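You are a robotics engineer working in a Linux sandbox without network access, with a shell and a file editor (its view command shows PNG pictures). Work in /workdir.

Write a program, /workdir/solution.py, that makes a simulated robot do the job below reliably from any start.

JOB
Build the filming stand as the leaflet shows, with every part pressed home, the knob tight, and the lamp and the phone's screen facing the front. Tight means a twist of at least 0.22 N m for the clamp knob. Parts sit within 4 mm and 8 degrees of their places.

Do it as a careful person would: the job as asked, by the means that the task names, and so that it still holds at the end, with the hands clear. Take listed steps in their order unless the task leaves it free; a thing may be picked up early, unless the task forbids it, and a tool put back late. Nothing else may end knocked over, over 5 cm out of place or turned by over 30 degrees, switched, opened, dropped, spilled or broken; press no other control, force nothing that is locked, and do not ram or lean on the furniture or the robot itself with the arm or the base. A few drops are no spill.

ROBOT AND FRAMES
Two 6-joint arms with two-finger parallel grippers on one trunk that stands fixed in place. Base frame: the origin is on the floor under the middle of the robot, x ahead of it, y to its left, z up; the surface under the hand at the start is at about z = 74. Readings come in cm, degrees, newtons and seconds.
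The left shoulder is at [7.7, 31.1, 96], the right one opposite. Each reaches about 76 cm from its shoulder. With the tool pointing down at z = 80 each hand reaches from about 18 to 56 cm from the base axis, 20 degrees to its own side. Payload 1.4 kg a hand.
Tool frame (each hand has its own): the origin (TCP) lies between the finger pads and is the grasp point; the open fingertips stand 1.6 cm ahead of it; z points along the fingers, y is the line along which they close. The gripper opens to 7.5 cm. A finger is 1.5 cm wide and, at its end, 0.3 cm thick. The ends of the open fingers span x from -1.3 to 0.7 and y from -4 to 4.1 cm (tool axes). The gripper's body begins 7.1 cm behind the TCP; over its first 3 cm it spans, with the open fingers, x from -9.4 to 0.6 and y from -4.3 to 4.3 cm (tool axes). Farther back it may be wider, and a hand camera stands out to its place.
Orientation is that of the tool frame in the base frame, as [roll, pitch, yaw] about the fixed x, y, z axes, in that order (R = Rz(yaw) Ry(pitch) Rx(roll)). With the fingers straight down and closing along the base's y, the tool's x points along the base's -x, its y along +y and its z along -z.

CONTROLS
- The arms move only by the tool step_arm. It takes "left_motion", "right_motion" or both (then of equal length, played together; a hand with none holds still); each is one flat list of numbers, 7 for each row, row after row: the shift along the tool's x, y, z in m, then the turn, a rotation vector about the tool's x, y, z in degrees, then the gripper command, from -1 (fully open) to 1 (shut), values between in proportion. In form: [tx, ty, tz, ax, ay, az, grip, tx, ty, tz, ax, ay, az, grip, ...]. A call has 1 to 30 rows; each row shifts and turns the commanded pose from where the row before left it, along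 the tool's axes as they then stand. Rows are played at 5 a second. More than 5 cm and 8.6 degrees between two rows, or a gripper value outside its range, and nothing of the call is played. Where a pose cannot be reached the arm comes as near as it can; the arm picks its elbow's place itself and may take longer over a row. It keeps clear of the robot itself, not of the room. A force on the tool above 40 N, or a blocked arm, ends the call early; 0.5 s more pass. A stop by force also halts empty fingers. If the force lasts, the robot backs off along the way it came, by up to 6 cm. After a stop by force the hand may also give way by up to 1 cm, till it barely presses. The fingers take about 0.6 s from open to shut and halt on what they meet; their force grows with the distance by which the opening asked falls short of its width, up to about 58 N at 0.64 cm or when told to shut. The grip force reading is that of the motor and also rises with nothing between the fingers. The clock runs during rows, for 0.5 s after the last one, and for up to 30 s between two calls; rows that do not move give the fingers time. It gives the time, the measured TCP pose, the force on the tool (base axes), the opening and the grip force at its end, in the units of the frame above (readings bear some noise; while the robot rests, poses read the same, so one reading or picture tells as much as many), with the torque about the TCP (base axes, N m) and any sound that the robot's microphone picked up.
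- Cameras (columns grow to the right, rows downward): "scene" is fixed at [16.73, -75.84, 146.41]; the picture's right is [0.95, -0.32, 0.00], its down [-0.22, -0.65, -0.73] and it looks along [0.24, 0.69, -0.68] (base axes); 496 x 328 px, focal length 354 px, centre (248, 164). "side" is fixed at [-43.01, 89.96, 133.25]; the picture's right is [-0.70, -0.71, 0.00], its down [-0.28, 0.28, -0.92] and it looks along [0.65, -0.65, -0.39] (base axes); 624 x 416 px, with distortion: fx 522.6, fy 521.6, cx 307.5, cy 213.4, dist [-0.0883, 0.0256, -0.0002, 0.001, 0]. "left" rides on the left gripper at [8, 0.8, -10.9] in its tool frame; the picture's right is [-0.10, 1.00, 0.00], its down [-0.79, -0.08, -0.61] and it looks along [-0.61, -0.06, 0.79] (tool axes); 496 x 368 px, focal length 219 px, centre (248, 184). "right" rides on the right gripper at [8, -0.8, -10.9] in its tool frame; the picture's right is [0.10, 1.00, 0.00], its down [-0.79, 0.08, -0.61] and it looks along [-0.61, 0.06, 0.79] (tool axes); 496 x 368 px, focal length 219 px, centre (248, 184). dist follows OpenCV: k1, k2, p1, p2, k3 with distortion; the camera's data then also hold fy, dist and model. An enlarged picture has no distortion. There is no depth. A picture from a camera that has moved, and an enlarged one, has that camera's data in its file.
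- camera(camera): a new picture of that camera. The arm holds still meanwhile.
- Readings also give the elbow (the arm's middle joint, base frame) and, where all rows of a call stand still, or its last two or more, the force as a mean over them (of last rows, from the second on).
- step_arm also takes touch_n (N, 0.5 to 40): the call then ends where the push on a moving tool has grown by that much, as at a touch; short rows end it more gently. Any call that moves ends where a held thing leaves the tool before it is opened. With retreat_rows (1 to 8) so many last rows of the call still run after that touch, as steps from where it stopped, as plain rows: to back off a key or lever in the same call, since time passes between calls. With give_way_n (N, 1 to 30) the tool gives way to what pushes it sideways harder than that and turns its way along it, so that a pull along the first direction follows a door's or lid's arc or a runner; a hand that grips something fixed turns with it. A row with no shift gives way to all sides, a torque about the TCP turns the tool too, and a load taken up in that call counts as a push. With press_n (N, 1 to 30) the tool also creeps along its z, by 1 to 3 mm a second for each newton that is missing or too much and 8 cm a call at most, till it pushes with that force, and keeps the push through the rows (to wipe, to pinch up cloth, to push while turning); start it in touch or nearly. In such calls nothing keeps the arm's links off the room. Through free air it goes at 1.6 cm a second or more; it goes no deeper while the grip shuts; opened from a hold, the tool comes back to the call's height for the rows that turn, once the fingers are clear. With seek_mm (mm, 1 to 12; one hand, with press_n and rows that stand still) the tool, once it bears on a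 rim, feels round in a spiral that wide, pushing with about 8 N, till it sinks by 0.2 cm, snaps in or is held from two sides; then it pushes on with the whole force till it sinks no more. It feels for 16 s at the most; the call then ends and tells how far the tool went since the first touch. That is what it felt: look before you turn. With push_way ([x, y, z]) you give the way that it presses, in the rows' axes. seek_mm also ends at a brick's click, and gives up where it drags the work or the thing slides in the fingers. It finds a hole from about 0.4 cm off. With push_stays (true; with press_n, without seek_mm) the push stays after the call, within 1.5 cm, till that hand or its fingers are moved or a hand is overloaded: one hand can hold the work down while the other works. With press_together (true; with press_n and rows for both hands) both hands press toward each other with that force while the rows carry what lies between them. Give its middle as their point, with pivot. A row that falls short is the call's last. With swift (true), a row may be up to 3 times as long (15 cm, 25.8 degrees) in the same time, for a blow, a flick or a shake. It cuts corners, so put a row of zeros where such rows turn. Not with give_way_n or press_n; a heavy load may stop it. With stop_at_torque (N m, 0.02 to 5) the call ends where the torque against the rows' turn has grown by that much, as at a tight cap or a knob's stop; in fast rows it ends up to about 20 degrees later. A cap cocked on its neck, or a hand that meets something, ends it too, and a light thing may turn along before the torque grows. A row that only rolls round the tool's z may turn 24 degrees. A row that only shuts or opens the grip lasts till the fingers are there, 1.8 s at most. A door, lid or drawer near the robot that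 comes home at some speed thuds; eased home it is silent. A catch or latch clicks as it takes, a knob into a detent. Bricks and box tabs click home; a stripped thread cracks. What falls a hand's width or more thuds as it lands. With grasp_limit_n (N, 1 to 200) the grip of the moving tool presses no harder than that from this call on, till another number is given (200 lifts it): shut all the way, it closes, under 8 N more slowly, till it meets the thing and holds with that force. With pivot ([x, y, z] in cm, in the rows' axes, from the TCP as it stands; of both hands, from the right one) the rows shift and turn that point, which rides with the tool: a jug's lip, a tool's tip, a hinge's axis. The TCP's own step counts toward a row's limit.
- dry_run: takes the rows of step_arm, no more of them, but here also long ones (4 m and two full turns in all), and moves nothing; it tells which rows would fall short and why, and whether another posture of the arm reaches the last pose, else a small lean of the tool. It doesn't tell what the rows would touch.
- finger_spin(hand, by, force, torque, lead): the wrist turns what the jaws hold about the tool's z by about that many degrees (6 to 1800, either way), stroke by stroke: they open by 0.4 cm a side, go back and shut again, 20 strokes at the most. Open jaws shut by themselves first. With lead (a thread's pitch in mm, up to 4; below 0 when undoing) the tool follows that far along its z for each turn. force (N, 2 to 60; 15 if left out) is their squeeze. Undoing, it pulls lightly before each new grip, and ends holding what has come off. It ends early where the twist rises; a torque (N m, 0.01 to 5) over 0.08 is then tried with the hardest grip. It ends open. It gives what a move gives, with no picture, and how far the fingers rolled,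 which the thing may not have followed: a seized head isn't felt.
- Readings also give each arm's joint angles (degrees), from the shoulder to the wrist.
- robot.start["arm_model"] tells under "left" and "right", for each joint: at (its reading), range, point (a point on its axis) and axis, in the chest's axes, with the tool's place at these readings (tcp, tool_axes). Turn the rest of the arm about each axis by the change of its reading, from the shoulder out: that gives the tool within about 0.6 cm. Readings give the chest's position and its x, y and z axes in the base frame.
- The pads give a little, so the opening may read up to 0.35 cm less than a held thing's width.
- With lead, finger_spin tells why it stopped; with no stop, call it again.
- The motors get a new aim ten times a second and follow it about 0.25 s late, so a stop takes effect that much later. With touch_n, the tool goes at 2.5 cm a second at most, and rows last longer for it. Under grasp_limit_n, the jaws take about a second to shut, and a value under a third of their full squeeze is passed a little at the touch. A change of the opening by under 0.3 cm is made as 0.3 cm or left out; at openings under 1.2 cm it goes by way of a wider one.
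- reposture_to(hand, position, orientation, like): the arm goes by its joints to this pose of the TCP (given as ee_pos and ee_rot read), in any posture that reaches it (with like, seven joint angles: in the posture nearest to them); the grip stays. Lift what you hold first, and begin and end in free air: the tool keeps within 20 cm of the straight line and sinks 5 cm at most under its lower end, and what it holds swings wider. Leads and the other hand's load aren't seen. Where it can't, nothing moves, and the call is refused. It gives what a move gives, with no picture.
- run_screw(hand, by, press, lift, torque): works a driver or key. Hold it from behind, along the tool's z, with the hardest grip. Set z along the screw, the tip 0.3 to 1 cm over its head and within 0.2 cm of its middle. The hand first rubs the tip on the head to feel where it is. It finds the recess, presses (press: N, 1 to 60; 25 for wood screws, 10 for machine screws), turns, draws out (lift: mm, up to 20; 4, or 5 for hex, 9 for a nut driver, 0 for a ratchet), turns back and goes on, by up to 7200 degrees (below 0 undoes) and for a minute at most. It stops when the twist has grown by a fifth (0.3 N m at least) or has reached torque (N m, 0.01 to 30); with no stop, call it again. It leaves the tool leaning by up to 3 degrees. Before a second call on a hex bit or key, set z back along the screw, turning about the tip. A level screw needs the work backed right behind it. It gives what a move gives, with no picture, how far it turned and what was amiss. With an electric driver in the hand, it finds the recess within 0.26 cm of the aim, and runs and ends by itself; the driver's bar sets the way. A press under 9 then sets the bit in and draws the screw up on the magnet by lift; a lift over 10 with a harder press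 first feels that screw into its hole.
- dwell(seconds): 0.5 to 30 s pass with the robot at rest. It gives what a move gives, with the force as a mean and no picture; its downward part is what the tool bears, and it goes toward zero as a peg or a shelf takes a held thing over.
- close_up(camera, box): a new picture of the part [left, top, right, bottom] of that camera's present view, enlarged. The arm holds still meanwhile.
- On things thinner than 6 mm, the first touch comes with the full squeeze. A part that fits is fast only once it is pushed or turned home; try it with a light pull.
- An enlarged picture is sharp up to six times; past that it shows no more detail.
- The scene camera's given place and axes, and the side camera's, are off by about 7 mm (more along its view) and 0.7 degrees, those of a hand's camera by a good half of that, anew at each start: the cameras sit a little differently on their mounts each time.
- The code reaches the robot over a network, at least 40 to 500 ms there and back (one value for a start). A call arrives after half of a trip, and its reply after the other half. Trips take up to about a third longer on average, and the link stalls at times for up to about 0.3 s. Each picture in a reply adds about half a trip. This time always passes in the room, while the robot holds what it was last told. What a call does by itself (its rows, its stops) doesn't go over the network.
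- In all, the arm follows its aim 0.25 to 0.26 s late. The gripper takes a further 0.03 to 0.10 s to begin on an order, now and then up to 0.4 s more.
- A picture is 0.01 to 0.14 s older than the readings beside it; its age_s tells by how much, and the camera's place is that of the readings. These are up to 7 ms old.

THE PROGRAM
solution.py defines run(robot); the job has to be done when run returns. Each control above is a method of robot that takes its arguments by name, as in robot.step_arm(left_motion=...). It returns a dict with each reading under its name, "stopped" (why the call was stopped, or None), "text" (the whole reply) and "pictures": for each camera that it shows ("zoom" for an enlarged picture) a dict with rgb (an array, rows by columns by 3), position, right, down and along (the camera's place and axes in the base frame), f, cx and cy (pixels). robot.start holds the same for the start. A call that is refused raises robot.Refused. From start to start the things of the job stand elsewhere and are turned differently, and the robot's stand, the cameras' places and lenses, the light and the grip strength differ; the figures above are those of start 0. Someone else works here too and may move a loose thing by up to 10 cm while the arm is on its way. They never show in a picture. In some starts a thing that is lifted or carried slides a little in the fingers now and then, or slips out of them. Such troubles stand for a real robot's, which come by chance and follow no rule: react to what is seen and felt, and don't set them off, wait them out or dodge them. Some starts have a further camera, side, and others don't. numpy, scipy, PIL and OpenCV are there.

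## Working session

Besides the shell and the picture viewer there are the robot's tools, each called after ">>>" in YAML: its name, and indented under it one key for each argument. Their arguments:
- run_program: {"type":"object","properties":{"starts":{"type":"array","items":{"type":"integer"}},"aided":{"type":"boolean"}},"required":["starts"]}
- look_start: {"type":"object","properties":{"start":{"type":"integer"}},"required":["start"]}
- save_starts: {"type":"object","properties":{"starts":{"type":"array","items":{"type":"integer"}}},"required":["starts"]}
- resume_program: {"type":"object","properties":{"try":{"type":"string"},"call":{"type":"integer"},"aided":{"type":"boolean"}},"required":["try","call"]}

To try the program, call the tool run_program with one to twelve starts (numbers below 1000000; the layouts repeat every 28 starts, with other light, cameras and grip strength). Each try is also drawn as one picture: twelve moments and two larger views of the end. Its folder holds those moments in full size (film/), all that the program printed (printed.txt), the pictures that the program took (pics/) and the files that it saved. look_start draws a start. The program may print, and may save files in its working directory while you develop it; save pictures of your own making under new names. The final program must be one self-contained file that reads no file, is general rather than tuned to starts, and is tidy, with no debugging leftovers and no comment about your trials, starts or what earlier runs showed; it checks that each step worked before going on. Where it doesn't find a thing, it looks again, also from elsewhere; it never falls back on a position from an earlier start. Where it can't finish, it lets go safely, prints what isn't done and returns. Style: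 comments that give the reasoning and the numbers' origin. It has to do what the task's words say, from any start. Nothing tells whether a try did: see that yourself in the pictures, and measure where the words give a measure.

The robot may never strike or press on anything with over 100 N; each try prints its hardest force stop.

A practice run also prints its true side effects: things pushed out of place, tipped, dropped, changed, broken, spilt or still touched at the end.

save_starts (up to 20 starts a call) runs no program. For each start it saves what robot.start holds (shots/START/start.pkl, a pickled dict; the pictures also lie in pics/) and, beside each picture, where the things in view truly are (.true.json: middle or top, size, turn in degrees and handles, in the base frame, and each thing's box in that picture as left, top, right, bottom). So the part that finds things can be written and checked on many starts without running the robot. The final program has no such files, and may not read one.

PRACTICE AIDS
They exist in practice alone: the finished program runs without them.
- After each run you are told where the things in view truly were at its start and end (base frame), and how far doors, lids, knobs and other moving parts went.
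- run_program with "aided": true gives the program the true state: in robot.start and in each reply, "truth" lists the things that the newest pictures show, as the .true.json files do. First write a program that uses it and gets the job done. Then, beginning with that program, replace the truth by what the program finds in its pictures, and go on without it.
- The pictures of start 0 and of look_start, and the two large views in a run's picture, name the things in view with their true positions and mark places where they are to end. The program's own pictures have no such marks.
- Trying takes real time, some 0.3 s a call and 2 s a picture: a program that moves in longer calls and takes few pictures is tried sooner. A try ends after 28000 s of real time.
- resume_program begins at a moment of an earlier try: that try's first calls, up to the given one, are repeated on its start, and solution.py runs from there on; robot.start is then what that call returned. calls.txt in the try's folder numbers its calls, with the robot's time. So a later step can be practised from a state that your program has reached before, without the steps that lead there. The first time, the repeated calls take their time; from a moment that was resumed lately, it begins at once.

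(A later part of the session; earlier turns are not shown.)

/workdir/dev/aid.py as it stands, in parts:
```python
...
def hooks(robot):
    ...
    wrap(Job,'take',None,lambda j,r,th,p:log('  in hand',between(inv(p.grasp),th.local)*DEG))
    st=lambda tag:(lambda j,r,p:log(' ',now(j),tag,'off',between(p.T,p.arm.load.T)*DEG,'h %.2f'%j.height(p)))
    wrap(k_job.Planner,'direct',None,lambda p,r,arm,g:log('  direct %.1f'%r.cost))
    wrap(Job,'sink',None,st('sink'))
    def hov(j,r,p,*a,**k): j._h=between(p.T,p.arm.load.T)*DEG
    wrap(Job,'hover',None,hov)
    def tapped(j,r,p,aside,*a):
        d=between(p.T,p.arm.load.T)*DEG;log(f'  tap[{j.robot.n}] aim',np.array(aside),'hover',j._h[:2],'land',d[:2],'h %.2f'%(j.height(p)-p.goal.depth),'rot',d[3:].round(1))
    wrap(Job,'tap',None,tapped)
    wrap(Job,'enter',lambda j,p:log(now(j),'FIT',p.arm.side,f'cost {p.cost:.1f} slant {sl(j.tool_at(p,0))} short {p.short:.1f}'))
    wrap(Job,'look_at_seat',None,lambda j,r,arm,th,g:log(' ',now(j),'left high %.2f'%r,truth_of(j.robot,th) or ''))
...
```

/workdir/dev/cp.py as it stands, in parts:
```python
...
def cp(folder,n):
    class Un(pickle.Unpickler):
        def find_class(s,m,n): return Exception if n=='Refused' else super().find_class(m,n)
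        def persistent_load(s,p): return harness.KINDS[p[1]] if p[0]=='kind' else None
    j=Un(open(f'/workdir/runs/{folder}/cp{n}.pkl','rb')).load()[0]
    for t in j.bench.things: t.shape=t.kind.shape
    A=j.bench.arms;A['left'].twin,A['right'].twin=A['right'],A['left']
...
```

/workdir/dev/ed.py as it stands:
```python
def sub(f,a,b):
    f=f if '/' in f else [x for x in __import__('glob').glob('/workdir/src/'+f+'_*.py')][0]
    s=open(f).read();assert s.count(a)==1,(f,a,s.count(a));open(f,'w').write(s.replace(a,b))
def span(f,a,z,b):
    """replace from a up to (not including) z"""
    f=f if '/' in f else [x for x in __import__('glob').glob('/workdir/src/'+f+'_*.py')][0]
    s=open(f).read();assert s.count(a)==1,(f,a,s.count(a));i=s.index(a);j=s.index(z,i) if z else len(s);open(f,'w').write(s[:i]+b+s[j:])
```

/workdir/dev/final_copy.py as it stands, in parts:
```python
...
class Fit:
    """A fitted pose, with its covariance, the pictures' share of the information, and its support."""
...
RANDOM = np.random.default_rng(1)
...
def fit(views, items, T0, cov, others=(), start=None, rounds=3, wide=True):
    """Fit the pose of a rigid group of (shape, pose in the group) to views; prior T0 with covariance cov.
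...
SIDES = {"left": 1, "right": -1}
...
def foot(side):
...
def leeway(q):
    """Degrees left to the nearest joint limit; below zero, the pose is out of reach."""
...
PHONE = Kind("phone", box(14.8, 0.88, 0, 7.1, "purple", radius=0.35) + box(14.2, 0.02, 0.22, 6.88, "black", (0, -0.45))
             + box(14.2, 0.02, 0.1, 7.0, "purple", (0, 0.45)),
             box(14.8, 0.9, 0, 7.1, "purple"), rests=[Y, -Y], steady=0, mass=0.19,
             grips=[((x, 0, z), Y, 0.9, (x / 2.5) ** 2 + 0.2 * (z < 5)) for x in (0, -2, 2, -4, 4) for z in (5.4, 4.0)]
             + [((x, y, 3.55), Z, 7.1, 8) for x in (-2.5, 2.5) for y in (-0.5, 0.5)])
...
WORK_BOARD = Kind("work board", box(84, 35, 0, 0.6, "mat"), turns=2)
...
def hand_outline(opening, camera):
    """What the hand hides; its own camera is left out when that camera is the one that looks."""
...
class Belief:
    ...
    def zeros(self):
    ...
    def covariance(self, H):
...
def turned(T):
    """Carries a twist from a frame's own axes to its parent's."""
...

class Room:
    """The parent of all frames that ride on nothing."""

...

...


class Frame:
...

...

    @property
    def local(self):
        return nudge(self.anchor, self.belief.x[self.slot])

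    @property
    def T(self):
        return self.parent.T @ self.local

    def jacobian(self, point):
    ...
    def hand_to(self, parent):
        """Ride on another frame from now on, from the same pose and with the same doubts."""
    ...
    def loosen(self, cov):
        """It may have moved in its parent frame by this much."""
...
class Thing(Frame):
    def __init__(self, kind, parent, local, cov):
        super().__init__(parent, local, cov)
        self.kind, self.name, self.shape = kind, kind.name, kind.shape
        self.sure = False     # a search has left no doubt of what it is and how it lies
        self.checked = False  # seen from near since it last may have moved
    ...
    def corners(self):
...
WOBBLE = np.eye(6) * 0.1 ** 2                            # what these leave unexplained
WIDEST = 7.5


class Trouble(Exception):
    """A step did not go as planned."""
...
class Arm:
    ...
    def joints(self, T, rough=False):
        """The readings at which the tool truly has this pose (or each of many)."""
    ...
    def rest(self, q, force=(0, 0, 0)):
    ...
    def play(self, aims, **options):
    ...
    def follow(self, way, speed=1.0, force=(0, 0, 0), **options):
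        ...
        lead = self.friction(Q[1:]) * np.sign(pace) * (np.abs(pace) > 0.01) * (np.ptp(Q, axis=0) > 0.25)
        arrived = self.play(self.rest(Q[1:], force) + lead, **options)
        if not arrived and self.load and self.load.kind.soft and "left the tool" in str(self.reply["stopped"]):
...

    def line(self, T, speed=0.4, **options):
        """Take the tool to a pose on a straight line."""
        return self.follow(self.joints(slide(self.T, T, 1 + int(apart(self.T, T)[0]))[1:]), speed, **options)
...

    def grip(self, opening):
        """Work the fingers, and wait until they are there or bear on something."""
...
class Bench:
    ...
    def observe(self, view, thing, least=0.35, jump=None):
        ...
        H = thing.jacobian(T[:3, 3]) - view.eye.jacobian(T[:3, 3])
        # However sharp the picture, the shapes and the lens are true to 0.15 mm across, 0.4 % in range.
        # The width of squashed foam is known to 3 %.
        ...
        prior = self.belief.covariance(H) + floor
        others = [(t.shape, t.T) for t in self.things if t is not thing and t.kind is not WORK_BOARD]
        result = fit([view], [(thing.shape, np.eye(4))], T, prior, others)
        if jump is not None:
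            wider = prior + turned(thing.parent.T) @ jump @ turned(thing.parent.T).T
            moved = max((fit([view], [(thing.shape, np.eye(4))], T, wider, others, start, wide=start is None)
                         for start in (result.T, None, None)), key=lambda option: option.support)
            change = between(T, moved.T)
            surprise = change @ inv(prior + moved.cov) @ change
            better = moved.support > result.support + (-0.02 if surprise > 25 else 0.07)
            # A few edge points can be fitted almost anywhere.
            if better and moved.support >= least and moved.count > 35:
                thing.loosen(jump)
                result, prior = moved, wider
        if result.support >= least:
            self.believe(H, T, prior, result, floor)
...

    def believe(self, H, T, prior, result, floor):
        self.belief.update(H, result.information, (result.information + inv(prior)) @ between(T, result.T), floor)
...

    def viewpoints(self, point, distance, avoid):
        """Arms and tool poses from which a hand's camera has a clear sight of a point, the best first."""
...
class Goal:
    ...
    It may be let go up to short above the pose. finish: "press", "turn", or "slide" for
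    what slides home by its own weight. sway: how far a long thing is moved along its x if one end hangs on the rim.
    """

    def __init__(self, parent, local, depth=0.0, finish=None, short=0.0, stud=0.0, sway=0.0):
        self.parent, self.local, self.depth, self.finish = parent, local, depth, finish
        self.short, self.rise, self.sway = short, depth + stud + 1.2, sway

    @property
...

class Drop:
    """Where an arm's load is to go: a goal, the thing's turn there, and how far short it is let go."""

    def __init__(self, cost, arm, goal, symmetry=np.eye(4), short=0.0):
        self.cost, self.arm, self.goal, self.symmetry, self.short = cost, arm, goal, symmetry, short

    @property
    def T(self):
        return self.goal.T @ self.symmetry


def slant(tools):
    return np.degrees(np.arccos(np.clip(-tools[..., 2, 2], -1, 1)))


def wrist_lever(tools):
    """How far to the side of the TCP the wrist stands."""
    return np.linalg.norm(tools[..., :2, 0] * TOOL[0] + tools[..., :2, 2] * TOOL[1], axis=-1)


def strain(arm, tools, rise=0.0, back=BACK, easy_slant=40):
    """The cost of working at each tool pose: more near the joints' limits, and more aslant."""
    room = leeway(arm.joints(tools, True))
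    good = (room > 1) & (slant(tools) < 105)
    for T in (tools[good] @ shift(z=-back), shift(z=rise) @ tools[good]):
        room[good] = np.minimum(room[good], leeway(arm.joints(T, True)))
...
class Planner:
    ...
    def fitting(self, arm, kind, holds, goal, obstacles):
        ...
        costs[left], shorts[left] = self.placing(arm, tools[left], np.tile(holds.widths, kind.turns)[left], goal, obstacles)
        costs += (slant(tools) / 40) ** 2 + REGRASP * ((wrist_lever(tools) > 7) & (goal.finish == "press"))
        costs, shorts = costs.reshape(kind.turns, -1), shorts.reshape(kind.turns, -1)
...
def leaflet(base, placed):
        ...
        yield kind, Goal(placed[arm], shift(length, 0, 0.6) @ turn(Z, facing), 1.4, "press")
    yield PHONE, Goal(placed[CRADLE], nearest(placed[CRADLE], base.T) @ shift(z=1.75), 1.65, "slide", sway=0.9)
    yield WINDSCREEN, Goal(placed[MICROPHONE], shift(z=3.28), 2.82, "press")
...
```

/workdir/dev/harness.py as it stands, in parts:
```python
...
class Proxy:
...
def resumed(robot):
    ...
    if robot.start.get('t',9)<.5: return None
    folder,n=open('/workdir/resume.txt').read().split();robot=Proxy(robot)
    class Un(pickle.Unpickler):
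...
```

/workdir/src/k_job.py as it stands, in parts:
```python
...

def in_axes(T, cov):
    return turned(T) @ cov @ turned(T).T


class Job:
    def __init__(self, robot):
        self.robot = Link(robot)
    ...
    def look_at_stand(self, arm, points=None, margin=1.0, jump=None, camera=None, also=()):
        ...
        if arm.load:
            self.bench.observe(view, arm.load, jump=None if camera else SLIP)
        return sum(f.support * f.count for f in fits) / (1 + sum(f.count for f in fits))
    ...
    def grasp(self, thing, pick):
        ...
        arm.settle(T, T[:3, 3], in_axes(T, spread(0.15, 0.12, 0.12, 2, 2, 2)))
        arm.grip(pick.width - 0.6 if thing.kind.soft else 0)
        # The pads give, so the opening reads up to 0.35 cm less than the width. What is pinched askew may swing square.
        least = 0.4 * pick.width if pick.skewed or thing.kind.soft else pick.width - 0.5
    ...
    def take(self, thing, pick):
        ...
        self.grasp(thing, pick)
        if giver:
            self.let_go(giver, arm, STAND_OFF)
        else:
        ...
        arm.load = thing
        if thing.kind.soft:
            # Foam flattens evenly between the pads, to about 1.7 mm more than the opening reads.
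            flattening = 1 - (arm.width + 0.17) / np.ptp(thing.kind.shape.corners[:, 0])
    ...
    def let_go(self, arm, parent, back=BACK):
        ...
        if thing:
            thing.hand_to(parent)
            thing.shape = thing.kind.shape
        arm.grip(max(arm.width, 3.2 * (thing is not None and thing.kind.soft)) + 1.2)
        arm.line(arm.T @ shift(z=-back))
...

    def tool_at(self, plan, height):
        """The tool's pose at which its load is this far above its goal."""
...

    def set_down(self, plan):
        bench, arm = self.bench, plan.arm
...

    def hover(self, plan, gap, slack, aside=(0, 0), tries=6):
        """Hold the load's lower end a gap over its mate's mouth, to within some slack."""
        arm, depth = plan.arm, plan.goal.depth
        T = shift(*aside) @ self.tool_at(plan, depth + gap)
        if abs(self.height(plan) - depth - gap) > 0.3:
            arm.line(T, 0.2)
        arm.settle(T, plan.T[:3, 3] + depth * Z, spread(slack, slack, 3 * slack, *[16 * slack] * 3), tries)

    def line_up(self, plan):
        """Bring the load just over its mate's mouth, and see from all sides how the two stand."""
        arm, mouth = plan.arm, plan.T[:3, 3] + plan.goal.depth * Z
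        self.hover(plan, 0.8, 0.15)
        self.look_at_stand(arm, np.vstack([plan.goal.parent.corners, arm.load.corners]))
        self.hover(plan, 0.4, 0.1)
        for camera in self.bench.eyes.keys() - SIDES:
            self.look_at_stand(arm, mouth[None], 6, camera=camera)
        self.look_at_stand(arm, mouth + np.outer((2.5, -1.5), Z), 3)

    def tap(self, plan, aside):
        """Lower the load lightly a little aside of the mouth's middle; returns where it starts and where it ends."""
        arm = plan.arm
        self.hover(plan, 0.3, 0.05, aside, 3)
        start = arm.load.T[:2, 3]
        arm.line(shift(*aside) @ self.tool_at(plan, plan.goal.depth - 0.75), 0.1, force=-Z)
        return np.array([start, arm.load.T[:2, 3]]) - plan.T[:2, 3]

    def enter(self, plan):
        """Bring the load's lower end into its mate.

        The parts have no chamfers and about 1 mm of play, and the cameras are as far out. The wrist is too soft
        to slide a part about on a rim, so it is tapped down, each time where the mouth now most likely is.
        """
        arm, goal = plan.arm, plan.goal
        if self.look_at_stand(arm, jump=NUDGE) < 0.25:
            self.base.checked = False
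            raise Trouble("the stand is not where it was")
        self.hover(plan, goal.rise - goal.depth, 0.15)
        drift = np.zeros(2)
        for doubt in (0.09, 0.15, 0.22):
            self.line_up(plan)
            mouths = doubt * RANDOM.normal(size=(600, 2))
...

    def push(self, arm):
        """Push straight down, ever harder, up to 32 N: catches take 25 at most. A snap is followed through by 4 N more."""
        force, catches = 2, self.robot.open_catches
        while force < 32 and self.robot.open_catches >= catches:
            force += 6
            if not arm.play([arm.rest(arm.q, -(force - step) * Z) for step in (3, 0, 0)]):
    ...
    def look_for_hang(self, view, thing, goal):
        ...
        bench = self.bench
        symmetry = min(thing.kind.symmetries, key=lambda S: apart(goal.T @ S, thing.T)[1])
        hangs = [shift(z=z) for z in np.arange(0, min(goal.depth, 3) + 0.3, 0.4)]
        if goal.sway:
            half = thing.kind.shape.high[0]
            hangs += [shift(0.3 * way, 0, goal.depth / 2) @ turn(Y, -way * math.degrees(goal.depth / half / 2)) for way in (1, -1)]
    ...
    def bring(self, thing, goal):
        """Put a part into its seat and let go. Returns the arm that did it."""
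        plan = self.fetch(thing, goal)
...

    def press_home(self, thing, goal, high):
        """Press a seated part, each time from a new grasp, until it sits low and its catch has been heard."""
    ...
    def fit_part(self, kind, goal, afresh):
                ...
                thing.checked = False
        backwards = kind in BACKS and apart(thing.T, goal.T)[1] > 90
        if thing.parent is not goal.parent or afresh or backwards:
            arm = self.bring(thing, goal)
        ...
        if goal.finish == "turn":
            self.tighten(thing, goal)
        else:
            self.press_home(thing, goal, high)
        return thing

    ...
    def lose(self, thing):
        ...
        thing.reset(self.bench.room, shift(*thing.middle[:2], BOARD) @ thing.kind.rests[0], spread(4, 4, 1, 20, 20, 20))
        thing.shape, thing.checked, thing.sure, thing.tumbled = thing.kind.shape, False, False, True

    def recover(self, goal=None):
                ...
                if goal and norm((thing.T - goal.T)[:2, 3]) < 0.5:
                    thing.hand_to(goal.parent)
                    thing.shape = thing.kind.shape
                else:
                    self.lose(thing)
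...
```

```bash
cd /workdir; cp -r src /tmp/src_bak1; grep -n "\.shape\b" src/i_search.py src/j_scout.py | grep -v "kind.shape" | head; cat > /tmp/e.py <<'E'
from ed import *
# foam
span('f','    def grip(self, opening):',None,'''    def grip(self, opening, limit=FULL_GRIP):
        """Work the fingers, and wait until they are there or bear on something, with a force up to the limit."""
        self.opening, before = float(np.clip(opening, 0, WIDEST)), np.inf
        for _ in range(6):
            self.play([self.rest(self.q)], grasp_limit_n=limit)
            force = self.reply[self.side + "_gripper_force"]
            bearing = self.width > self.opening and (force > 20 or force > limit / 2 and self.width > before - 0.1)
            if bearing or abs(self.width - self.opening) < 0.3:
                break
            before = self.width
''')
sub('f','WIDEST = 7.5\n','WIDEST, FULL_GRIP = 7.5, 200                             # the widest opening; the limit that lifts all limits\n')
span('f','        arrived = self.play(self.rest(Q[1:], force) + lead, **options)','\n    def line(','        return self.play(self.rest(Q[1:], force) + lead, **options)\n')
sub('k','        arm.grip(pick.width - 0.6 if thing.kind.soft else 0)\n','        # 8 N hold the foam well, and flatten it by a third.\n        arm.grip(0, 8 if thing.kind.soft else FULL_GRIP)\n')
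span('k','        if thing.kind.soft:\n            # Foam flattens','        if giver:\n            self.bench.park','')
sub('k','''            thing.hand_to(parent)
            thing.shape = thing.kind.shape
        arm.grip(''','''            thing.hand_to(parent)
        arm.grip(''')
sub('k','''        thing.shape, thing.checked, thing.sure, thing.tumbled = thing.kind.shape, False, False, True''','''        thing.checked, thing.sure, thing.tumbled = False, False, True''')
sub('k','''                    thing.hand_to(goal.parent)
                    thing.shape = thing.kind.shape
''','''                    thing.hand_to(goal.parent)
''')
sub('k','''        force, catches = 2, self.robot.open_catches
''','''        force, catches = 2, self.robot.open_catches
        arm.grip(0)
''')
sub('e','''        self.kind, self.name, self.shape = kind, kind.name, kind.shape
''','''        self.kind, self.name, self.squashed = kind, kind.name, None
''')
sub('e','''    @property
    def middle(self):
        return apply(self.T, self.kind.shape.middle)
''','''    @property
    def shape(self):
        return self.squashed if self.squashed and not isinstance(self.parent, (Room, Thing)) else self.kind.shape

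    @property
    def middle(self):
        return apply(self.T, self.kind.shape.middle)
''')
span('g','        # However sharp the picture,','        result = fit([view], [(thing.shape','''        others = [(t.shape, t.T) for t in self.things if t is not thing and t.kind is not WORK_BOARD]
        # However sharp the picture, the shapes and the lens are true to 0.15 mm across, 0.4 % in range.
        sight = thing.middle - view.camera[:3, 3]
        floor = spread(0.015, 0.015, 0.015, 0.15, 0.15, 0.15)
        floor[:3, :3] += 0.004 ** 2 * np.outer(sight, sight)
        if self.edge_on(view, thing):
            floor += in_axes(T, spread(0.6, 0, 0.6, 0, 5, 0))
        if thing.kind.soft and view.eye.parent is thing.parent:
            floor[:3, :3] += 0.02 ** 2 * np.outer(sight, sight)
            self.see_squash(view, thing, others)
        prior = self.belief.covariance(H) + floor
''')
sub('g','''    def believe(self, H,''','''    def edge_on(self, view, thing):
        """Seen from within its own plane, the phone shows little of where in that plane it is."""
        return thing.kind is PHONE and abs(unit(thing.middle - view.eye.T[:3, 3]) @ thing.T[:3, 1]) < 0.25

    def see_squash(self, view, thing, others):
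        """Foam flattens evenly between the pads, to 1.7 mm more than the opening reads, but may also keep round."""
        across, whole = thing.local[1, :3], thing.kind.shape
        flattening = 1 - (thing.parent.width + 0.17) / np.ptp(whole.corners[:, 0])
        flat = Shape(moved(whole.solids, pose(np.eye(3) - flattening * np.outer(across, across))), 0.08)
        cov = spread(0.2, 0.2, 0.2, 3, 3, 3)
        thing.squashed = max((flat, whole), key=lambda shape: fit([view], [(shape, np.eye(4))], thing.T, cov, others).support)

    def believe(self, H,''')
sub('g','''            moved = max((fit([view], [(thing.shape, np.eye(4))], T, wider, others, start, wide=start is None)
                         for start in (result.T, None, None)), key=lambda option: option.support)
            change = between(T, moved.T)
            surprise = change @ inv(prior + moved.cov) @ change
            better = moved.support > result.support + (-0.02 if surprise > 25 else 0.07)
            # A few edge points can be fitted almost anywhere.
            if better and moved.support >= least and moved.count > 35:
                thing.loosen(jump)
                result, prior = moved, wider
''','''            afar = max((fit([view], [(thing.shape, np.eye(4))], T, wider, others, start, wide=start is None)
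                        for start in (result.T, None, None)), key=lambda option: option.support)
            change = between(T, afar.T)
            surprise = change @ inv(prior + afar.cov) @ change
            better = afar.support > result.support + (-0.02 if surprise > 25 else 0.07)
            # A few edge points can be fitted almost anywhere.
            if better and afar.support >= least and afar.count > 35:
                thing.loosen(jump)
                result, prior = afar, wider
''')
sub('k','''

def in_axes(T, cov):
    return turned(T) @ cov @ turned(T).T
''','')
sub('e','''class Room:''','''def in_axes(T, cov):
    """A covariance given in a frame's own axes, in those of its parent."""
    return turned(T) @ cov @ turned(T).T


class Room:''')
sub('g','turned(thing.parent.T) @ jump @ turned(thing.parent.T).T','in_axes(thing.parent.T, jump)')
# a second pair of eyes
span('g','    def viewpoints(self',None,'''    def viewpoints(self, point, distance, avoid, busy=None):
        """Arms and tool poses from which a hand's camera has a clear sight of a point, the best first."""
        options, hiders = [], self.hiders()
        for arm in [busy.twin] if busy else self.arms.values():
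            # The fingers fill the lower half of the picture, so the point goes into the upper half.
            sight = apply(arm.eye.local, distance * unit(Z - 0.38 * Y))
            tools = shift(*point) @ turn(Z, heading(point - foot(arm.side))) @ ATTITUDES @ shift(*-sight)
            Q, rays = arm.joints(tools, True), unit(apply(tools, arm.eye.local[None, :3, 3])[:, 0] - point)
            cost = 10 * (1 - rays[:, 2]) + 5 / np.maximum(leeway(Q), 1) + np.abs(Q - arm.q).max(1) / 100
            for eye in avoid:
                cost += 6 * np.clip((rays @ unit(eye - point) - 0.85) / 0.15, 0, 1)
            good = np.flatnonzero(leeway(Q) > 3)
            options += [(cost[i], arm, tools[i], rays[i]) for i in good[self.clearance(arm, Q[good], bool(busy)) > 2]]
        if busy:
            hiders.append((hand_outline(round(busy.width, 1), True), busy.T))
        for _, arm, T, ray in sorted(options, key=lambda option: option[0]):
            line = point + np.outer(np.arange(5, distance - 5), ray)
            if self.gaps(line[None], np.zeros(len(line)), hiders)[0] > 0.7:
                yield arm, T

    def go_look(self, point, distance, avoid=(), busy=None):
        """Bring a hand's camera over a point, this near if it can, and unlike the eyes to avoid. A busy arm stays."""
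        for further in (0, 6, 12, 18):
            for arm, T in self.viewpoints(point, distance + further, avoid, busy):
                if not busy:
                    self.park(arm.twin)
                self.go(arm, T)
                return arm
        if not busy:
            raise Trouble("no place to look from")
''')
sub('h','''sway: how far a long thing is moved along its x if one end hangs on the rim.
    """

    def __init__(self, parent, local, depth=0.0, finish=None, short=0.0, stud=0.0, sway=0.0):
        self.parent, self.local, self.depth, self.finish = parent, local, depth, finish
        self.short, self.rise, self.sway = short, depth + stud + 1.2, sway
''','''"slot" is for a long thing that goes in corner first.
    """

    def __init__(self, parent, local, depth=0.0, finish=None, short=0.0, stud=0.0):
        self.parent, self.local, self.depth, self.finish = parent, local, depth, finish
        self.short, self.rise = short, depth + stud + 1.2
''')
sub('h','1.65, "slide", sway=0.9)','1.65, "slot")')
span('h','class Drop:','def slant(','''class Drop:
    """Where an arm's load is to go: a goal, the thing's turn there, how far short it is let go, and its point that leads."""

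    def __init__(self, cost, arm, goal, symmetry=np.eye(4), short=0.0, tip=np.zeros(3)):
        self.cost, self.arm, self.goal, self.symmetry, self.short, self.tip = cost, arm, goal, symmetry, short, tip

    @property
    def T(self):
        return self.goal.T @ self.symmetry

    @property
    def mouth(self):
        return apply(self.T, self.tip) + self.goal.depth * Z

    @property
    def offset(self):
        """From where the leading point is to end, to where it is."""
        return apply(self.arm.load.T, self.tip) - apply(self.T, self.tip)

    def tool_at(self, height):
        """The tool's pose at which its load is this far above its end."""
        return shift(z=height) @ self.T @ inv(self.arm.load.local)


''')
sub('h','''        costs += (slant(tools) / 40) ** 2 + REGRASP''','''        # With the elbow near its stretch, a slip of some degrees in the hand would put the goal out of reach.
        costs[left] += (np.maximum(60 - arm.joints(shift(z=goal.rise) @ tools[left], True)[:, 2], 0) / 15) ** 2
        costs += (slant(tools) / 40) ** 2 + REGRASP''')
span('k','    def tool_at(self, plan, height):','    def set_down(','')
import re
s=open('/workdir/src/k_job.py').read()
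s=re.sub(r'self\.tool_at\((\w+), ',r'\1.tool_at(',s).replace('self.height(plan)','plan.offset[2]')
open('/workdir/src/k_job.py','w').write(s)
sub('k','jump=None if camera else SLIP)','jump=SLIP if view.name in SIDES else None)')
span('k','    def hover(self','    def push(self','''    def hover(self, plan, gap, slack, aside=(0, 0), tries=6):
        """Hold the load's lower end a gap over its mate's mouth, to within some slack."""
        T = shift(*aside) @ plan.tool_at(plan.goal.depth + gap)
        if abs(plan.offset[2] - plan.goal.depth - gap) > 0.3:
            plan.arm.line(T, 0.2)
        plan.arm.settle(T, plan.mouth, spread(slack, slack, 3 * slack, *[16 * slack] * 3), tries)

    def look_across(self, plan):
        """Have the free hand see the load and its mate from the side, if it can get there."""
        arm, middle = plan.arm, plan.T[:3, 3] + plan.goal.depth * Z
        eye = arm.eye.T[:3, 3] - middle
        if self.bench.go_look(middle, 22, middle + np.array([eye, eye * (-1, -1, 1), Z]), arm):
            self.look_at_stand(arm, np.vstack([plan.goal.parent.corners, arm.load.corners]), 2, camera=arm.twin.side)

    def line_up(self, plan, across):
        """Bring the load just over its mate's mouth, and see from all sides how the two stand."""
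        arm = plan.arm
        self.hover(plan, 0.8, 0.15)
        self.look_at_stand(arm, np.vstack([plan.goal.parent.corners, arm.load.corners]))
        if across:
            self.look_across(plan)
        self.hover(plan, 0.4, 0.1)
        for camera in self.bench.eyes.keys() - SIDES:
            self.look_at_stand(arm, plan.mouth[None], 6, camera=camera)
        self.look_at_stand(arm, plan.mouth + np.outer((2.5, -1.5), Z), 3)

    def tap(self, plan, aside):
        """Lower the load lightly a little aside of the mouth's middle; returns where it starts and where it ends."""
        self.hover(plan, 0.3, 0.05, aside, 3)
        start = plan.offset[:2]
        plan.arm.line(shift(*aside) @ plan.tool_at(plan.goal.depth - 0.75), 0.1, force=-Z)
        return np.array([start, plan.offset[:2]])

    def enter(self, plan):
        """Bring the load's lower end into its mate.

        The parts have no chamfers and about 1 mm of play, and the cameras are as far out. The wrist is too soft
        to slide a part about on a rim, so it is tapped down, each time where the mouth now most likely is.
        """
        arm, goal = plan.arm, plan.goal
        if self.look_at_stand(arm, jump=NUDGE) < 0.25:
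            self.base.checked = False
            raise Trouble("the stand is not where it was")
        self.hover(plan, goal.rise - goal.depth, 0.15)
        # Of an offset at a slot, only the part across it counts.
        drift, tight = np.zeros(2), np.outer(goal.T[:2, 1], goal.T[:2, 1]) if goal.finish == "slot" else np.eye(2)
        for doubt in (0.09, 0.15, 0.22):
            self.line_up(plan, doubt > 0.09 or goal.finish == "slot")
            mouths = doubt * RANDOM.normal(size=(600, 2)) @ tight
            odds, near = np.ones(600), np.exp(-((mouths[:, None] - mouths) ** 2).sum(2) / (2 * 0.06 ** 2))
            for _ in range(8):
                start, end = self.tap(plan, mouths[(near @ odds).argmax()] - drift / 2) @ tight
                if plan.offset[2] < goal.depth - min(0.42, goal.depth / 2):
                    return
                # The load creeps sideways as it comes down and bears on the rim, and has tried all that way.
                drift += 0.6 * (end - start - drift)
                for spot in np.linspace(start, end, 4):
                    odds *= 1 - 0.5 * np.exp(-((mouths - spot) ** 2).sum(1) / (2 * 0.06 ** 2))
        raise Trouble(f"the {arm.load.name} does not go in")

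    def sink(self, plan):
        """Slide the load down in short strokes, each aimed at the mate's axis anew. If it sticks, press a little."""
        stuck, lowest = 0, plan.offset[2]
        while stuck < 4 and lowest > plan.short + 0.25:
            plan.arm.line(plan.tool_at(max(plan.short - 0.1, lowest - 2)), 0.2, force=-2 * stuck * Z)
            stuck, lowest = stuck + 1 if plan.offset[2] > lowest - 0.15 else 0, min(lowest, plan.offset[2])

    def slot_in(self, plan):
        """Put a long part into a slot that is barely longer: one corner first, on to the slot's end, and then level.

        Leaning by 7 degrees, its other corner stays 1.8 cm higher, and the slot's walls guide it down. It is led
        0.7 cm past the end, so that the soft wrist keeps it there with a newton or two.
        """
        arm, goal, half = plan.arm, plan.goal, plan.arm.load.kind.shape.high[0]
        leaning = max((Drop(0, arm, goal, shift(-way) @ about(way * half * X, turn(Y, 7 * way)), tip=way * half * X)
                       for way in (1, -1)), key=lambda option: leeway(arm.joints(option.tool_at(goal.rise))))
        self.enter(leaning)
        onward, half_in = plan.T[:3, :3] @ unit(leaning.tip), leaning.tool_at(goal.depth / 2)
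        at_end = shift(*1.7 * onward) @ half_in
        arm.follow(arm.joints(np.array([half_in, *slide(at_end, shift(*0.7 * onward) @ plan.tool_at(0.3), 4)])), 0.1)
        self.sink(plan)
        self.look_across(plan)
        if plan.offset[2] > 0.45:
            raise Trouble(f"the {arm.load.name} does not lie in its slot")

''')
sub('k','''        if goal.sway:
''','''        if goal.finish == "slot":
''')
sub('k','''        symmetry = min(thing.kind.symmetries, key=lambda S: apart(goal.T @ S, thing.T)[1])
        hangs =''','''        if bench.edge_on(view, thing):
            return Fit(thing.T, None, None, 0.0, 0)
        symmetry = min(thing.kind.symmetries, key=lambda S: apart(goal.T @ S, thing.T)[1])
        hangs =''')
span('k','        """Put a part into its seat and let go.','    def press_home(','''        """Put a part into its seat and let go. Returns the arm that has the better sight of it."""
        plan = self.fetch(thing, goal)
        if goal.finish == "slot":
            self.slot_in(plan)
        else:
            self.enter(plan)
            self.sink(plan)
        if goal.finish == "press" and wrist_lever(plan.arm.T) < 7:
            self.push(plan.arm)
        self.let_go(plan.arm, goal.parent)
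        return plan.arm.twin if goal.finish == "slot" else plan.arm

''')
sub('k','''        backwards = kind in BACKS and apart(thing.T, goal.T)[1] > 90
        if thing.parent is not goal.parent or afresh or backwards:''','''        # What faces backward, or hangs on the end of its slot, has to come out again.
        amiss = kind in BACKS and apart(thing.T, goal.T)[1] > (3.5 if goal.finish == "slot" else 90)
        if thing.parent is not goal.parent or afresh or amiss:''')
sub('k','''            self.tighten(thing, goal)
        else:''','''            self.tighten(thing, goal)
        elif goal.finish == "slot" and high > 0.6:
            raise Trouble(f"the {thing.name} hangs on the end of its slot")
        else:''')
for f in ('dev/aid.py',):
    s=open(f).read().replace('j.height(p)','p.offset[2]').replace('j.tool_at(p,0)','p.tool_at(0)').replace("'land',d[:2]","'land',p.offset[:2]").replace("j._h=between(p.T,p.arm.load.T)*DEG","j._h=p.offset")
    open(f,'w').write(s)
for f in ('dev/cp.py','dev/harness.py'):
    s=open(f).read().replace("t.shape=t.kind.shape","t.squashed=None");open(f,'w').write(s)
sub('dev/harness.py',"        def persistent_load(s,p)","        def find_class(s,m,n): return robot.Refused if n=='Refused' else super().find_class(m,n)\n        def persistent_load(s,p)")
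E
./py /tmp/e.py; ./py dev/build.py dev; ./py -c "import aid"; grep -n "def slide" -A8 src/a_geom.py; grep -n "def about" -A4 src/a_geom.py;  grep -n "def shift" -A4 src/a_geom.py
```

```text
src/i_search.py:163:        rows, which = np.arange(len(seeds)), (RANDOM.random(along.shape[:2]) * (np.abs(along[..., 2]) < 0.3)).argmax(1)
src/i_search.py:338:        for thing in sorted(self.bench.standing(), key=lambda t: -t.shape.reach):
src/j_scout.py:45:                result = fit([search.clues[0].view], [(WORK_BOARD.shape, np.eye(4))], T, spread(0.8, 0.8, 0.2, 0.3, 0.3, 1))
src/j_scout.py:116:            for point, margin in [(t.middle, t.shape.reach + 5) for t in doubtful] + [(p, 16) for p in self.stations(further) if lacking]:
84:def slide(A, B, count):
85-    """Poses from A to B on a straight line, both ends included."""
86-    twist = between(A, B)
87-    return np.array([nudge(A, twist * k / count) for k in range(count + 1)])
88-
89-
90-def about(point, motion):
91-    """A motion given round the origin, carried out round another point."""
92-    return shift(*point) @ motion @ shift(*-np.asarray(point, float))
90:def about(point, motion):
91-    """A motion given round the origin, carried out round another point."""
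92-    return shift(*point) @ motion @ shift(*-np.asarray(point, float))
93-
94-
51:def shift(x=0.0, y=0.0, z=0.0):
52-    return pose(p=(x, y, z))
53-
54-
55-def turn(axis, degrees):
```

```bash
cd /workdir; cat > /tmp/e.py <<'E'
from ed import *
sub('dev/harness.py',"    folder,n=open('/workdir/resume.txt').read().split();robot=Proxy(robot)",
"""    def when(f,n): return float([l.split()[1] for l in open(f'/workdir/runs/{f}/calls.txt') if l.split()[0]==n][0])
    folder,n=min((l.split() for l in open('/workdir/resume.txt') if l.strip()),key=lambda a:abs(when(*a)-robot.start['t']));robot=Proxy(robot)""")
E
./py /tmp/e.py; printf "047_start90 902\n047_start84 921\n047_start92 802\n" > resume.txt
```

```text
(no output)
```

>>> resume_program:
  try: "047_start90"
  call: 902
  aided: true

```text
start 90: the program ran to its end; ended at 1960 s after 181 calls; force stops 0; side effects: none; picture: runs/049_start90/film.png
truly, at the start (base frame, cm): stand base middle [57.1, 3.6, 76.3], turned -13.0 degrees; spacer sleeve middle [52.2, 21.5, 75.5], turned 87.0 degrees; short stand arm middle [62.6, 22.3, 75.6], turned 5.0 degrees; spacer sleeve middle [34.6, 42.6, 75.5], turned -110.0 degrees; long stand arm middle [49.7, 37.0, 75.6], turned -36.0 degrees; spacer sleeve middle [50.8, 47.7, 75.5], turned 152.0 degrees; medium stand arm middle [38.2, 3.5, 75.6], turned -164.0 degrees; phone middle [56.6, -8.7, 78.6], turned -179.0 degrees; shutter remote middle [34.7, -37.0, 74.8], turned -105.0 degrees; square column middle [44.4, -16.7, 75.9], turned 2.0 degrees; clamp knob middle [43.1, -9.7, 75.6], turned -164.0 degrees; microphone middle [38.3, -21.9, 75.7], turned -58.0 degrees; foam windscreen middle [36.1, -26.3, 76.1], turned 78.0 degrees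; video lamp middle [60.3, -34.8, 75.6], turned -21.0 degrees; phone cradle middle [56.6, -12.5, 77.1], turned 1.0 degrees; parts block middle [55.8, -25.7, 75.7], turned -89.0 degrees
truly, at the end (base frame, cm): stand base middle [38.0, 15.1, 76.3], turned -89.0 degrees; spacer sleeve middle [40.4, 15.2, 79.3], turned 91.0 degrees; short stand arm middle [40.4, 18.6, 81.2], turned -89.0 degrees; spacer sleeve middle [40.5, 15.2, 83.1], turned -89.0 degrees; long stand arm middle [40.5, 9.6, 85.0], turned -89.0 degrees; spacer sleeve middle [40.5, 15.2, 86.9], turned -180.0 degrees; medium stand arm middle [36.7, 15.2, 88.8], turned -90.0 degrees; phone middle [32.5, 15.1, 93.8], turned -90.0 degrees; shutter remote middle [34.7, 8.3, 76.7], turned 92.0 degrees; square column middle [40.5, 15.2, 83.6], turned -179.0 degrees; clamp knob middle [40.5, 15.2, 90.8], turned 3.0 degrees; microphone middle [40.3, 22.6, 83.9], turned 1.0 degrees; foam windscreen middle [40.3, 22.6, 86.1], turned -147.0 degrees; video lamp middle [40.6, 3.6, 87.9], turned -89.0 degrees; phone cradle middle [32.5, 15.2, 90.1], turned 90.0 degrees
The stand is built and checked.
```

```bash
cd /workdir; cat runs/049_start90/log.txt | grep "phone sup\|windscreen sup\|cradle sup\|tap\[\|sink\|SAYS\|FIT\|GRASP\|width\|stopped\|REFUS\|high\|direct\|WRONG" | grep -v "n 0 " | sed 's/  */ /g; s/\[ /[/g; s/ \]/]/g; s/\([[ -]\)0\./\1./g; s/d \[[^]]*\]//' | cut -c1-140
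```

```text
 o207 [907] phone sup .58 n 165  true [56.5, -8.2, 78.6] yaw -178.0 tilt 0 est-true [.95 .5 .3]
 o208 [911] phone sup .74 n 290  true [56.5, -8.2, 78.6] yaw -178.0 tilt 0 est-true [.31 .36 .31]
 o209 [916] phone sup .54 n 179  true [56.5, -8.2, 78.6] yaw -178.0 tilt 0 est-true [.41 .34 .1]
[916 t=1687 cpu=4] GRASP phone right cost 3.3 slant 35 at [56.9 -7.9 78.7] grip [.4 . 5.97]
 o210 [918] phone sup .78 n 153  true [56.5, -8.2, 78.6] yaw -178.0 tilt 0 est-true [.4 .27 .1]
 width .83 want .9 off [.01 .03 .04 -.06 -.22 -.11]
 o211 [925] phone sup .53 n 120  true [56.2, -8.3, 81.0] yaw -178.0 tilt 1 est-true [.36 .26 .14]
 direct 1.9
 o212 [927] phone sup .47 n 165  true [33.0, 15.0, 97.2] yaw -92.0 tilt 0 est-true [.46 .09 .16]
[927 t=1708 cpu=5] FIT right cost .0 slant 43 short .0
 o213 [928] cradle sup .66 n 19  true [32.5, 15.2, 90.1] yaw 90.0 tilt 0 est-true [.32 .04 .02]
 o213 [928] microphone sup .60 n 25  true [40.3, 22.6, 83.9] yaw 1.0 tilt 0 est-true [.43 .19 -.03]
 o213 [928] phone sup .53 n 115  true [33.0, 15.0, 97.2] yaw -92.0 tilt 0 est-true [.44 .61 -.22]
 o214 [937] cradle sup .49 n 71  true [32.5, 15.2, 90.1] yaw 90.0 tilt 0 est-true [.33 .04 .04]
 o214 [937] microphone sup .66 n 23  true [40.3, 22.6, 83.9] yaw 1.0 tilt 0 est-true [.42 .19 -.01]
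 o214 [937] phone sup .50 n 102  true [32.5, 15.2, 97.2] yaw -89.0 tilt 13 est-true [.3 .81 -.12]
 o215 [939] cradle sup .76 n 349  true [32.5, 15.2, 90.1] yaw 90.0 tilt 0 est-true [.34 .05 .05]
 o215 [939] microphone sup .79 n 27  true [40.3, 22.6, 83.9] yaw 1.0 tilt 0 est-true [.43 .16 .03]
 o215 [939] phone sup .86 n 236  true [32.5, 15.2, 97.3] yaw -89.0 tilt 13 est-true [.31 .08 .13]
 o216 [944] cradle sup .80 n 22  true [32.5, 15.2, 90.1] yaw 90.0 tilt 0 est-true [.36 .06 .06]
 o217 [945] cradle sup .63 n 230  true [32.5, 15.2, 90.1] yaw 90.0 tilt 0 est-true [.36 .06 .07]
 o217 [945] microphone sup .71 n 60  true [40.3, 22.6, 83.9] yaw 1.0 tilt 0 est-true [.44 .16 .04]
 o217 [945] phone sup .63 n 166  true [32.6, 15.7, 96.6] yaw -90.0 tilt 8 est-true [.39 -.02 .06]
 o218 [946] cradle sup .37 n 136  true [32.5, 15.2, 90.1] yaw 90.0 tilt 0 est-true [.35 .06 .07]
 o218 [946] microphone sup .15 n 30  true [40.3, 22.6, 83.9] yaw 1.0 tilt 0 est-true [.43 .16 .04]
 o218 [946] phone sup .53 n 161  true [32.6, 15.7, 96.6] yaw -90.0 tilt 8 est-true [.64 .14 .29]
 tap[949] aim [. .] hover [-.02 .01] lan h -1.17 rot [-.6 .1 -.3]
 [951 t=1744 cpu=7] sink off [.05 -.09 .21 .35 -.02 -.05] h .21
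 o219 [953] cradle sup .79 n 155  true [32.5, 15.2, 90.1] yaw 90.0 tilt 0 est-true [.36 .06 .07]
 o219 [953] microphone sup .71 n 68  true [40.3, 22.6, 83.9] yaw 1.0 tilt 0 est-true [.44 .16 .05]
 o219 [953] phone sup .82 n 145  true [32.5, 15.1, 93.8] yaw -90.0 tilt 1 est-true [.38 .13 .12]
 o220 [956] cradle sup .78 n 155  true [32.5, 15.2, 90.1] yaw 90.0 tilt 0 est-true [.36 .05 .08]
 o220 [956] microphone sup .70 n 44  true [40.3, 22.6, 83.9] yaw 1.0 tilt 0 est-true [.44 .16 .05]
 o221 [957] phone sup .85 n 167  true [32.5, 15.1, 93.8] yaw -90.0 tilt 0 est-true [.39 .12 .05]
 [957 t=1751 cpu=8] left high .06 true [32.5, 15.1, 93.8] yaw -90.0 tilt 0 est-true [.39 .12 .05]
 o222 [960] windscreen sup .65 n 58  true [36.1, -26.2, 76.1] yaw 5.0 tilt 89 est-true [.39 .03 .06]
[960 t=1762 cpu=11] GRASP windscreen right cost 4.7 slant 0 at [36.5 -26.2 76.2] grip [-.7 -. 1.3]
 o223 [962] windscreen sup .70 n 169  true [36.1, -26.2, 76.1] yaw 5.0 tilt 89 est-true [.46 .06 .15]
 width 2.34 want 3.1 off [-.03 .03 -. -.18 -.06 .22]
 o224 [972] windscreen sup .55 n 203  true [36.0, -26.3, 78.9] yaw -3.0 tilt 88 est-true [.42 .01 .24]
 direct inf
 o225 [975] windscreen sup .61 n 205  true [28.4, -19.4, 86.7] yaw -114.0 tilt 24 est-true [.42 -.25 .22]
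[975 t=1787 cpu=12] GRASP windscreen left cost 5.2 slant 25 at [28.8 -19.7 86.9] grip [-. .18 3.18]
 o226 [978] windscreen sup .76 n 106  true [28.4, -19.4, 86.7] yaw -114.0 tilt 24 est-true [.32 -.1 .15]
 o227 [980] windscreen sup .70 n 103  true [28.4, -19.4, 86.7] yaw -114.0 tilt 24 est-true [.29 -.06 .14]
 width 2.88 want 3.1 off [.03 -.04 -.03 .05 -.3 -.21]
 o228 [991] windscreen sup .45 n 235  true [28.3, -19.7, 86.2] yaw -113.0 tilt 23 est-true [.11 .03 .45]
 direct .9
 o229 [993] windscreen sup .73 n 210  true [40.5, 22.6, 90.5] yaw -147.0 tilt 1 est-true [.28 .02 .19]
[993 t=1823 cpu=13] FIT left cost .9 slant 16 short .0
 o230 [994] cradle sup .64 n 99  true [32.5, 15.2, 90.1] yaw 90.0 tilt 0 est-true [.36 .05 .08]
 o230 [994] microphone sup .56 n 66  true [40.3, 22.6, 83.9] yaw 1.0 tilt 0 est-true [.45 .15 .05]
 o230 [994] phone sup .62 n 195  true [32.5, 15.1, 93.8] yaw -90.0 tilt 0 est-true [.34 .13 .06]
 o230 [994] windscreen sup .77 n 71  true [40.5, 22.6, 90.5] yaw -147.0 tilt 1 est-true [.31 .14 .27]
 o231 [998] microphone sup .68 n 85  true [40.3, 22.6, 83.9] yaw 1.0 tilt 0 est-true [.45 .15 .06]
 o231 [998] windscreen sup .68 n 106  true [40.3, 22.5, 89.5] yaw -149.0 tilt 0 est-true [.27 .22 .36]
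 o233 [1003] cradle sup .80 n 151  true [32.5, 15.2, 90.1] yaw 90.0 tilt 0 est-true [.36 .04 .09]
 o233 [1003] microphone sup .65 n 44  true [40.3, 22.6, 83.9] yaw 1.0 tilt 0 est-true [.45 .15 .06]
 o233 [1003] phone sup .68 n 197  true [32.5, 15.1, 93.8] yaw -90.0 tilt 0 est-true [.34 .13 .06]
 o233 [1003] windscreen sup .32 n 40  true [40.4, 22.5, 89.0] yaw -149.0 tilt 0 est-true [.27 .23 .33]
 o234 [1004] microphone sup .70 n 152  true [40.3, 22.6, 83.9] yaw 1.0 tilt 0 est-true [.45 .15 .06]
 o234 [1004] windscreen sup .69 n 144  true [40.4, 22.5, 89.0] yaw -149.0 tilt 0 est-true [.3 .23 .36]
 tap[1007] aim [-. .01] hover [-.04 -.01] lan h -.37 rot [-1.2 -1.8 -.2]
 tap[1013] aim [-.25 .2] hover [.1 -.03] lan h .21 rot [-.5 -1.1 -.2]
 tap[1018] aim [-.13 .13] hover [.2 -.08] lan h .20 rot [-.5 -1.2 -.2]
 tap[1023] aim [-.06 .09] hover [.22 -.08] lan h .26 rot [-.6 -1.4 -.3]
 tap[1028] aim [-.05 .08] hover [.27 -.06] lan h .26 rot [-.5 -1.4 .1]
 tap[1033] aim [-.05 .07] hover [.34 -.1] lan h .22 rot [-.5 -1.5 -.2]
 tap[1038] aim [-.04 .06] hover [.37 -.1] lan h .23 rot [-.4 -1.7 -.3]
 tap[1043] aim [-.05 .04] hover [.41 -.08] lan h .24 rot [-.5 -1.6 .]
 o235 [1045] microphone sup .66 n 77  true [40.3, 22.6, 83.9] yaw 1.0 tilt 0 est-true [.45 .15 .06]
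 o235 [1045] windscreen sup .81 n 143  true [40.1, 22.7, 89.4] yaw -147.0 tilt 16 est-true [.42 .13 .23]
 o236 [1048] microphone sup .73 n 88  true [40.3, 22.6, 83.9] yaw 1.0 tilt 0 est-true [.45 .15 .06]
 o236 [1048] phone sup .82 n 93  true [32.5, 15.1, 93.8] yaw -90.0 tilt 0 est-true [.37 .12 .06]
 o236 [1048] windscreen sup .92 n 78  true [40.2, 22.7, 89.4] yaw -147.0 tilt 16 est-true [.36 .07 .15]
 o238 [1053] cradle sup .72 n 26  true [32.5, 15.2, 90.1] yaw 90.0 tilt 0 est-true [.37 .04 .08]
 o238 [1053] microphone sup .68 n 44  true [40.3, 22.6, 83.9] yaw 1.0 tilt 0 est-true [.47 .15 .06]
 o238 [1053] phone sup .11 n 74  true [32.5, 15.1, 93.8] yaw -90.0 tilt 0 est-true [.38 .12 .06]
 o238 [1053] windscreen sup .68 n 44  true [40.4, 22.6, 89.4] yaw -148.0 tilt 1 est-true [.45 .06 .11]
 o239 [1054] microphone sup .75 n 84  true [40.3, 22.6, 83.9] yaw 1.0 tilt 0 est-true [.47 .14 .07]
 o239 [1054] windscreen sup .79 n 143  true [40.4, 22.6, 89.4] yaw -148.0 tilt 1 est-true [.46 .13 .09]
 tap[1056] aim [. .01] hover [.01 -.03] lan h -.99 rot [.4 .3 -.]
 [1057 t=1897 cpu=18] sink off [-.02 -.02 .09 .23 .08 -.08] h .09
 [1059 t=1899.4] step_arm {} stopped: None {'heard': 'snap'}
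 o240 [1065] cradle sup .90 n 19  true [32.5, 15.2, 90.1] yaw 90.0 tilt 0 est-true [.37 .04 .09]
 o240 [1065] microphone sup .51 n 49  true [40.3, 22.6, 83.9] yaw 1.0 tilt 0 est-true [.47 .14 .07]
 o241 [1066] windscreen sup .80 n 173  true [40.3, 22.6, 86.1] yaw -147.0 tilt 0 est-true [.43 .17 .08]
 [1066 t=1905 cpu=19] left high -.02 true [40.3, 22.6, 86.1] yaw -147.0 tilt 0 est-true [.43 .17 .08]
 o242 [1069] cradle sup .35 n 99  true [32.5, 15.2, 90.1] yaw 90.0 tilt 0 est-true [.37 .04 .09]
 o242 [1069] microphone sup .25 n 10  true [40.3, 22.6, 83.9] yaw 1.0 tilt 0 est-true [.47 .14 .07]
 o242 [1069] phone sup .49 n 167  true [32.5, 15.1, 93.8] yaw -90.0 tilt 0 est-true [.38 .12 .06]
 o242 [1069] windscreen sup .68 n 33  true [40.3, 22.6, 86.1] yaw -147.0 tilt 0 est-true [.45 .14 .05]
 o243 [1070] cradle sup .46 n 198  true [32.5, 15.2, 90.1] yaw 90.0 tilt 0 est-true [.35 -.14 1.44]
 o243 [1070] microphone sup .47 n 21  true [40.3, 22.6, 83.9] yaw 1.0 tilt 0 est-true [.45 .23 -.02]
 o243 [1070] windscreen sup .71 n 60  true [40.3, 22.6, 86.1] yaw -147.0 tilt 0 est-true [.47 .17 -.03]
 o244 [1074] cradle sup .34 n 102  true [32.5, 15.2, 90.1] yaw 90.0 tilt 0 est-true [.36 -.14 1.43]
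 o244 [1074] microphone sup .52 n 8  true [40.3, 22.6, 83.9] yaw 1.0 tilt 0 est-true [.46 .21 -.02]
 o244 [1074] phone sup .73 n 108  true [32.5, 15.1, 93.8] yaw -90.0 tilt 0 est-true [.35 -.16 1.35]
 o244 [1074] windscreen sup .64 n 31  true [40.3, 22.6, 86.1] yaw -147.0 tilt 0 est-true [.47 .15 -.03]
 o245 [1075] cradle sup .63 n 133  true [32.5, 15.2, 90.1] yaw 90.0 tilt 0 est-true [.37 . .01]
 o245 [1075] microphone sup .78 n 14  true [40.3, 22.6, 83.9] yaw 1.0 tilt 0 est-true [.45 .19 -.03]
 o245 [1075] windscreen sup .70 n 52  true [40.3, 22.6, 86.1] yaw -147.0 tilt 0 est-true [.44 .12 .]
 o246 [1079] cradle sup .59 n 85  true [32.5, 15.2, 90.1] yaw 90.0 tilt 0 est-true [.37 .02 .04]
 o246 [1079] phone sup .59 n 99  true [32.5, 15.1, 93.8] yaw -90.0 tilt 0 est-true [.32 .13 .03]
 o246 [1079] windscreen sup .67 n 21  true [40.3, 22.6, 86.1] yaw -147.0 tilt 0 est-true [.42 .12 .03]
 o247 [1080] cradle sup .70 n 168  true [32.5, 15.2, 90.1] yaw 90.0 tilt 0 est-true [.38 .02 .05]
 o247 [1080] microphone sup .38 n 17  true [40.3, 22.6, 83.9] yaw 1.0 tilt 0 est-true [.54 .15 -.07]
 o247 [1080] phone sup .62 n 172  true [32.5, 15.1, 93.8] yaw -90.0 tilt 0 est-true [.38 .11 .03]
 o247 [1080] windscreen sup .71 n 43  true [40.3, 22.6, 86.1] yaw -147.0 tilt 0 est-true [.43 .14 -.04]
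[1080 t=1947 cpu=22] WRONG [] {'shutt': np.float64(0.01), 'colum': np.float64(0.11), 'sleev': np.float64(-.06), 'short': np.float64(-.03), '
[1080 t=1947 cpu=22] SAYS The stand is built and checked.
```

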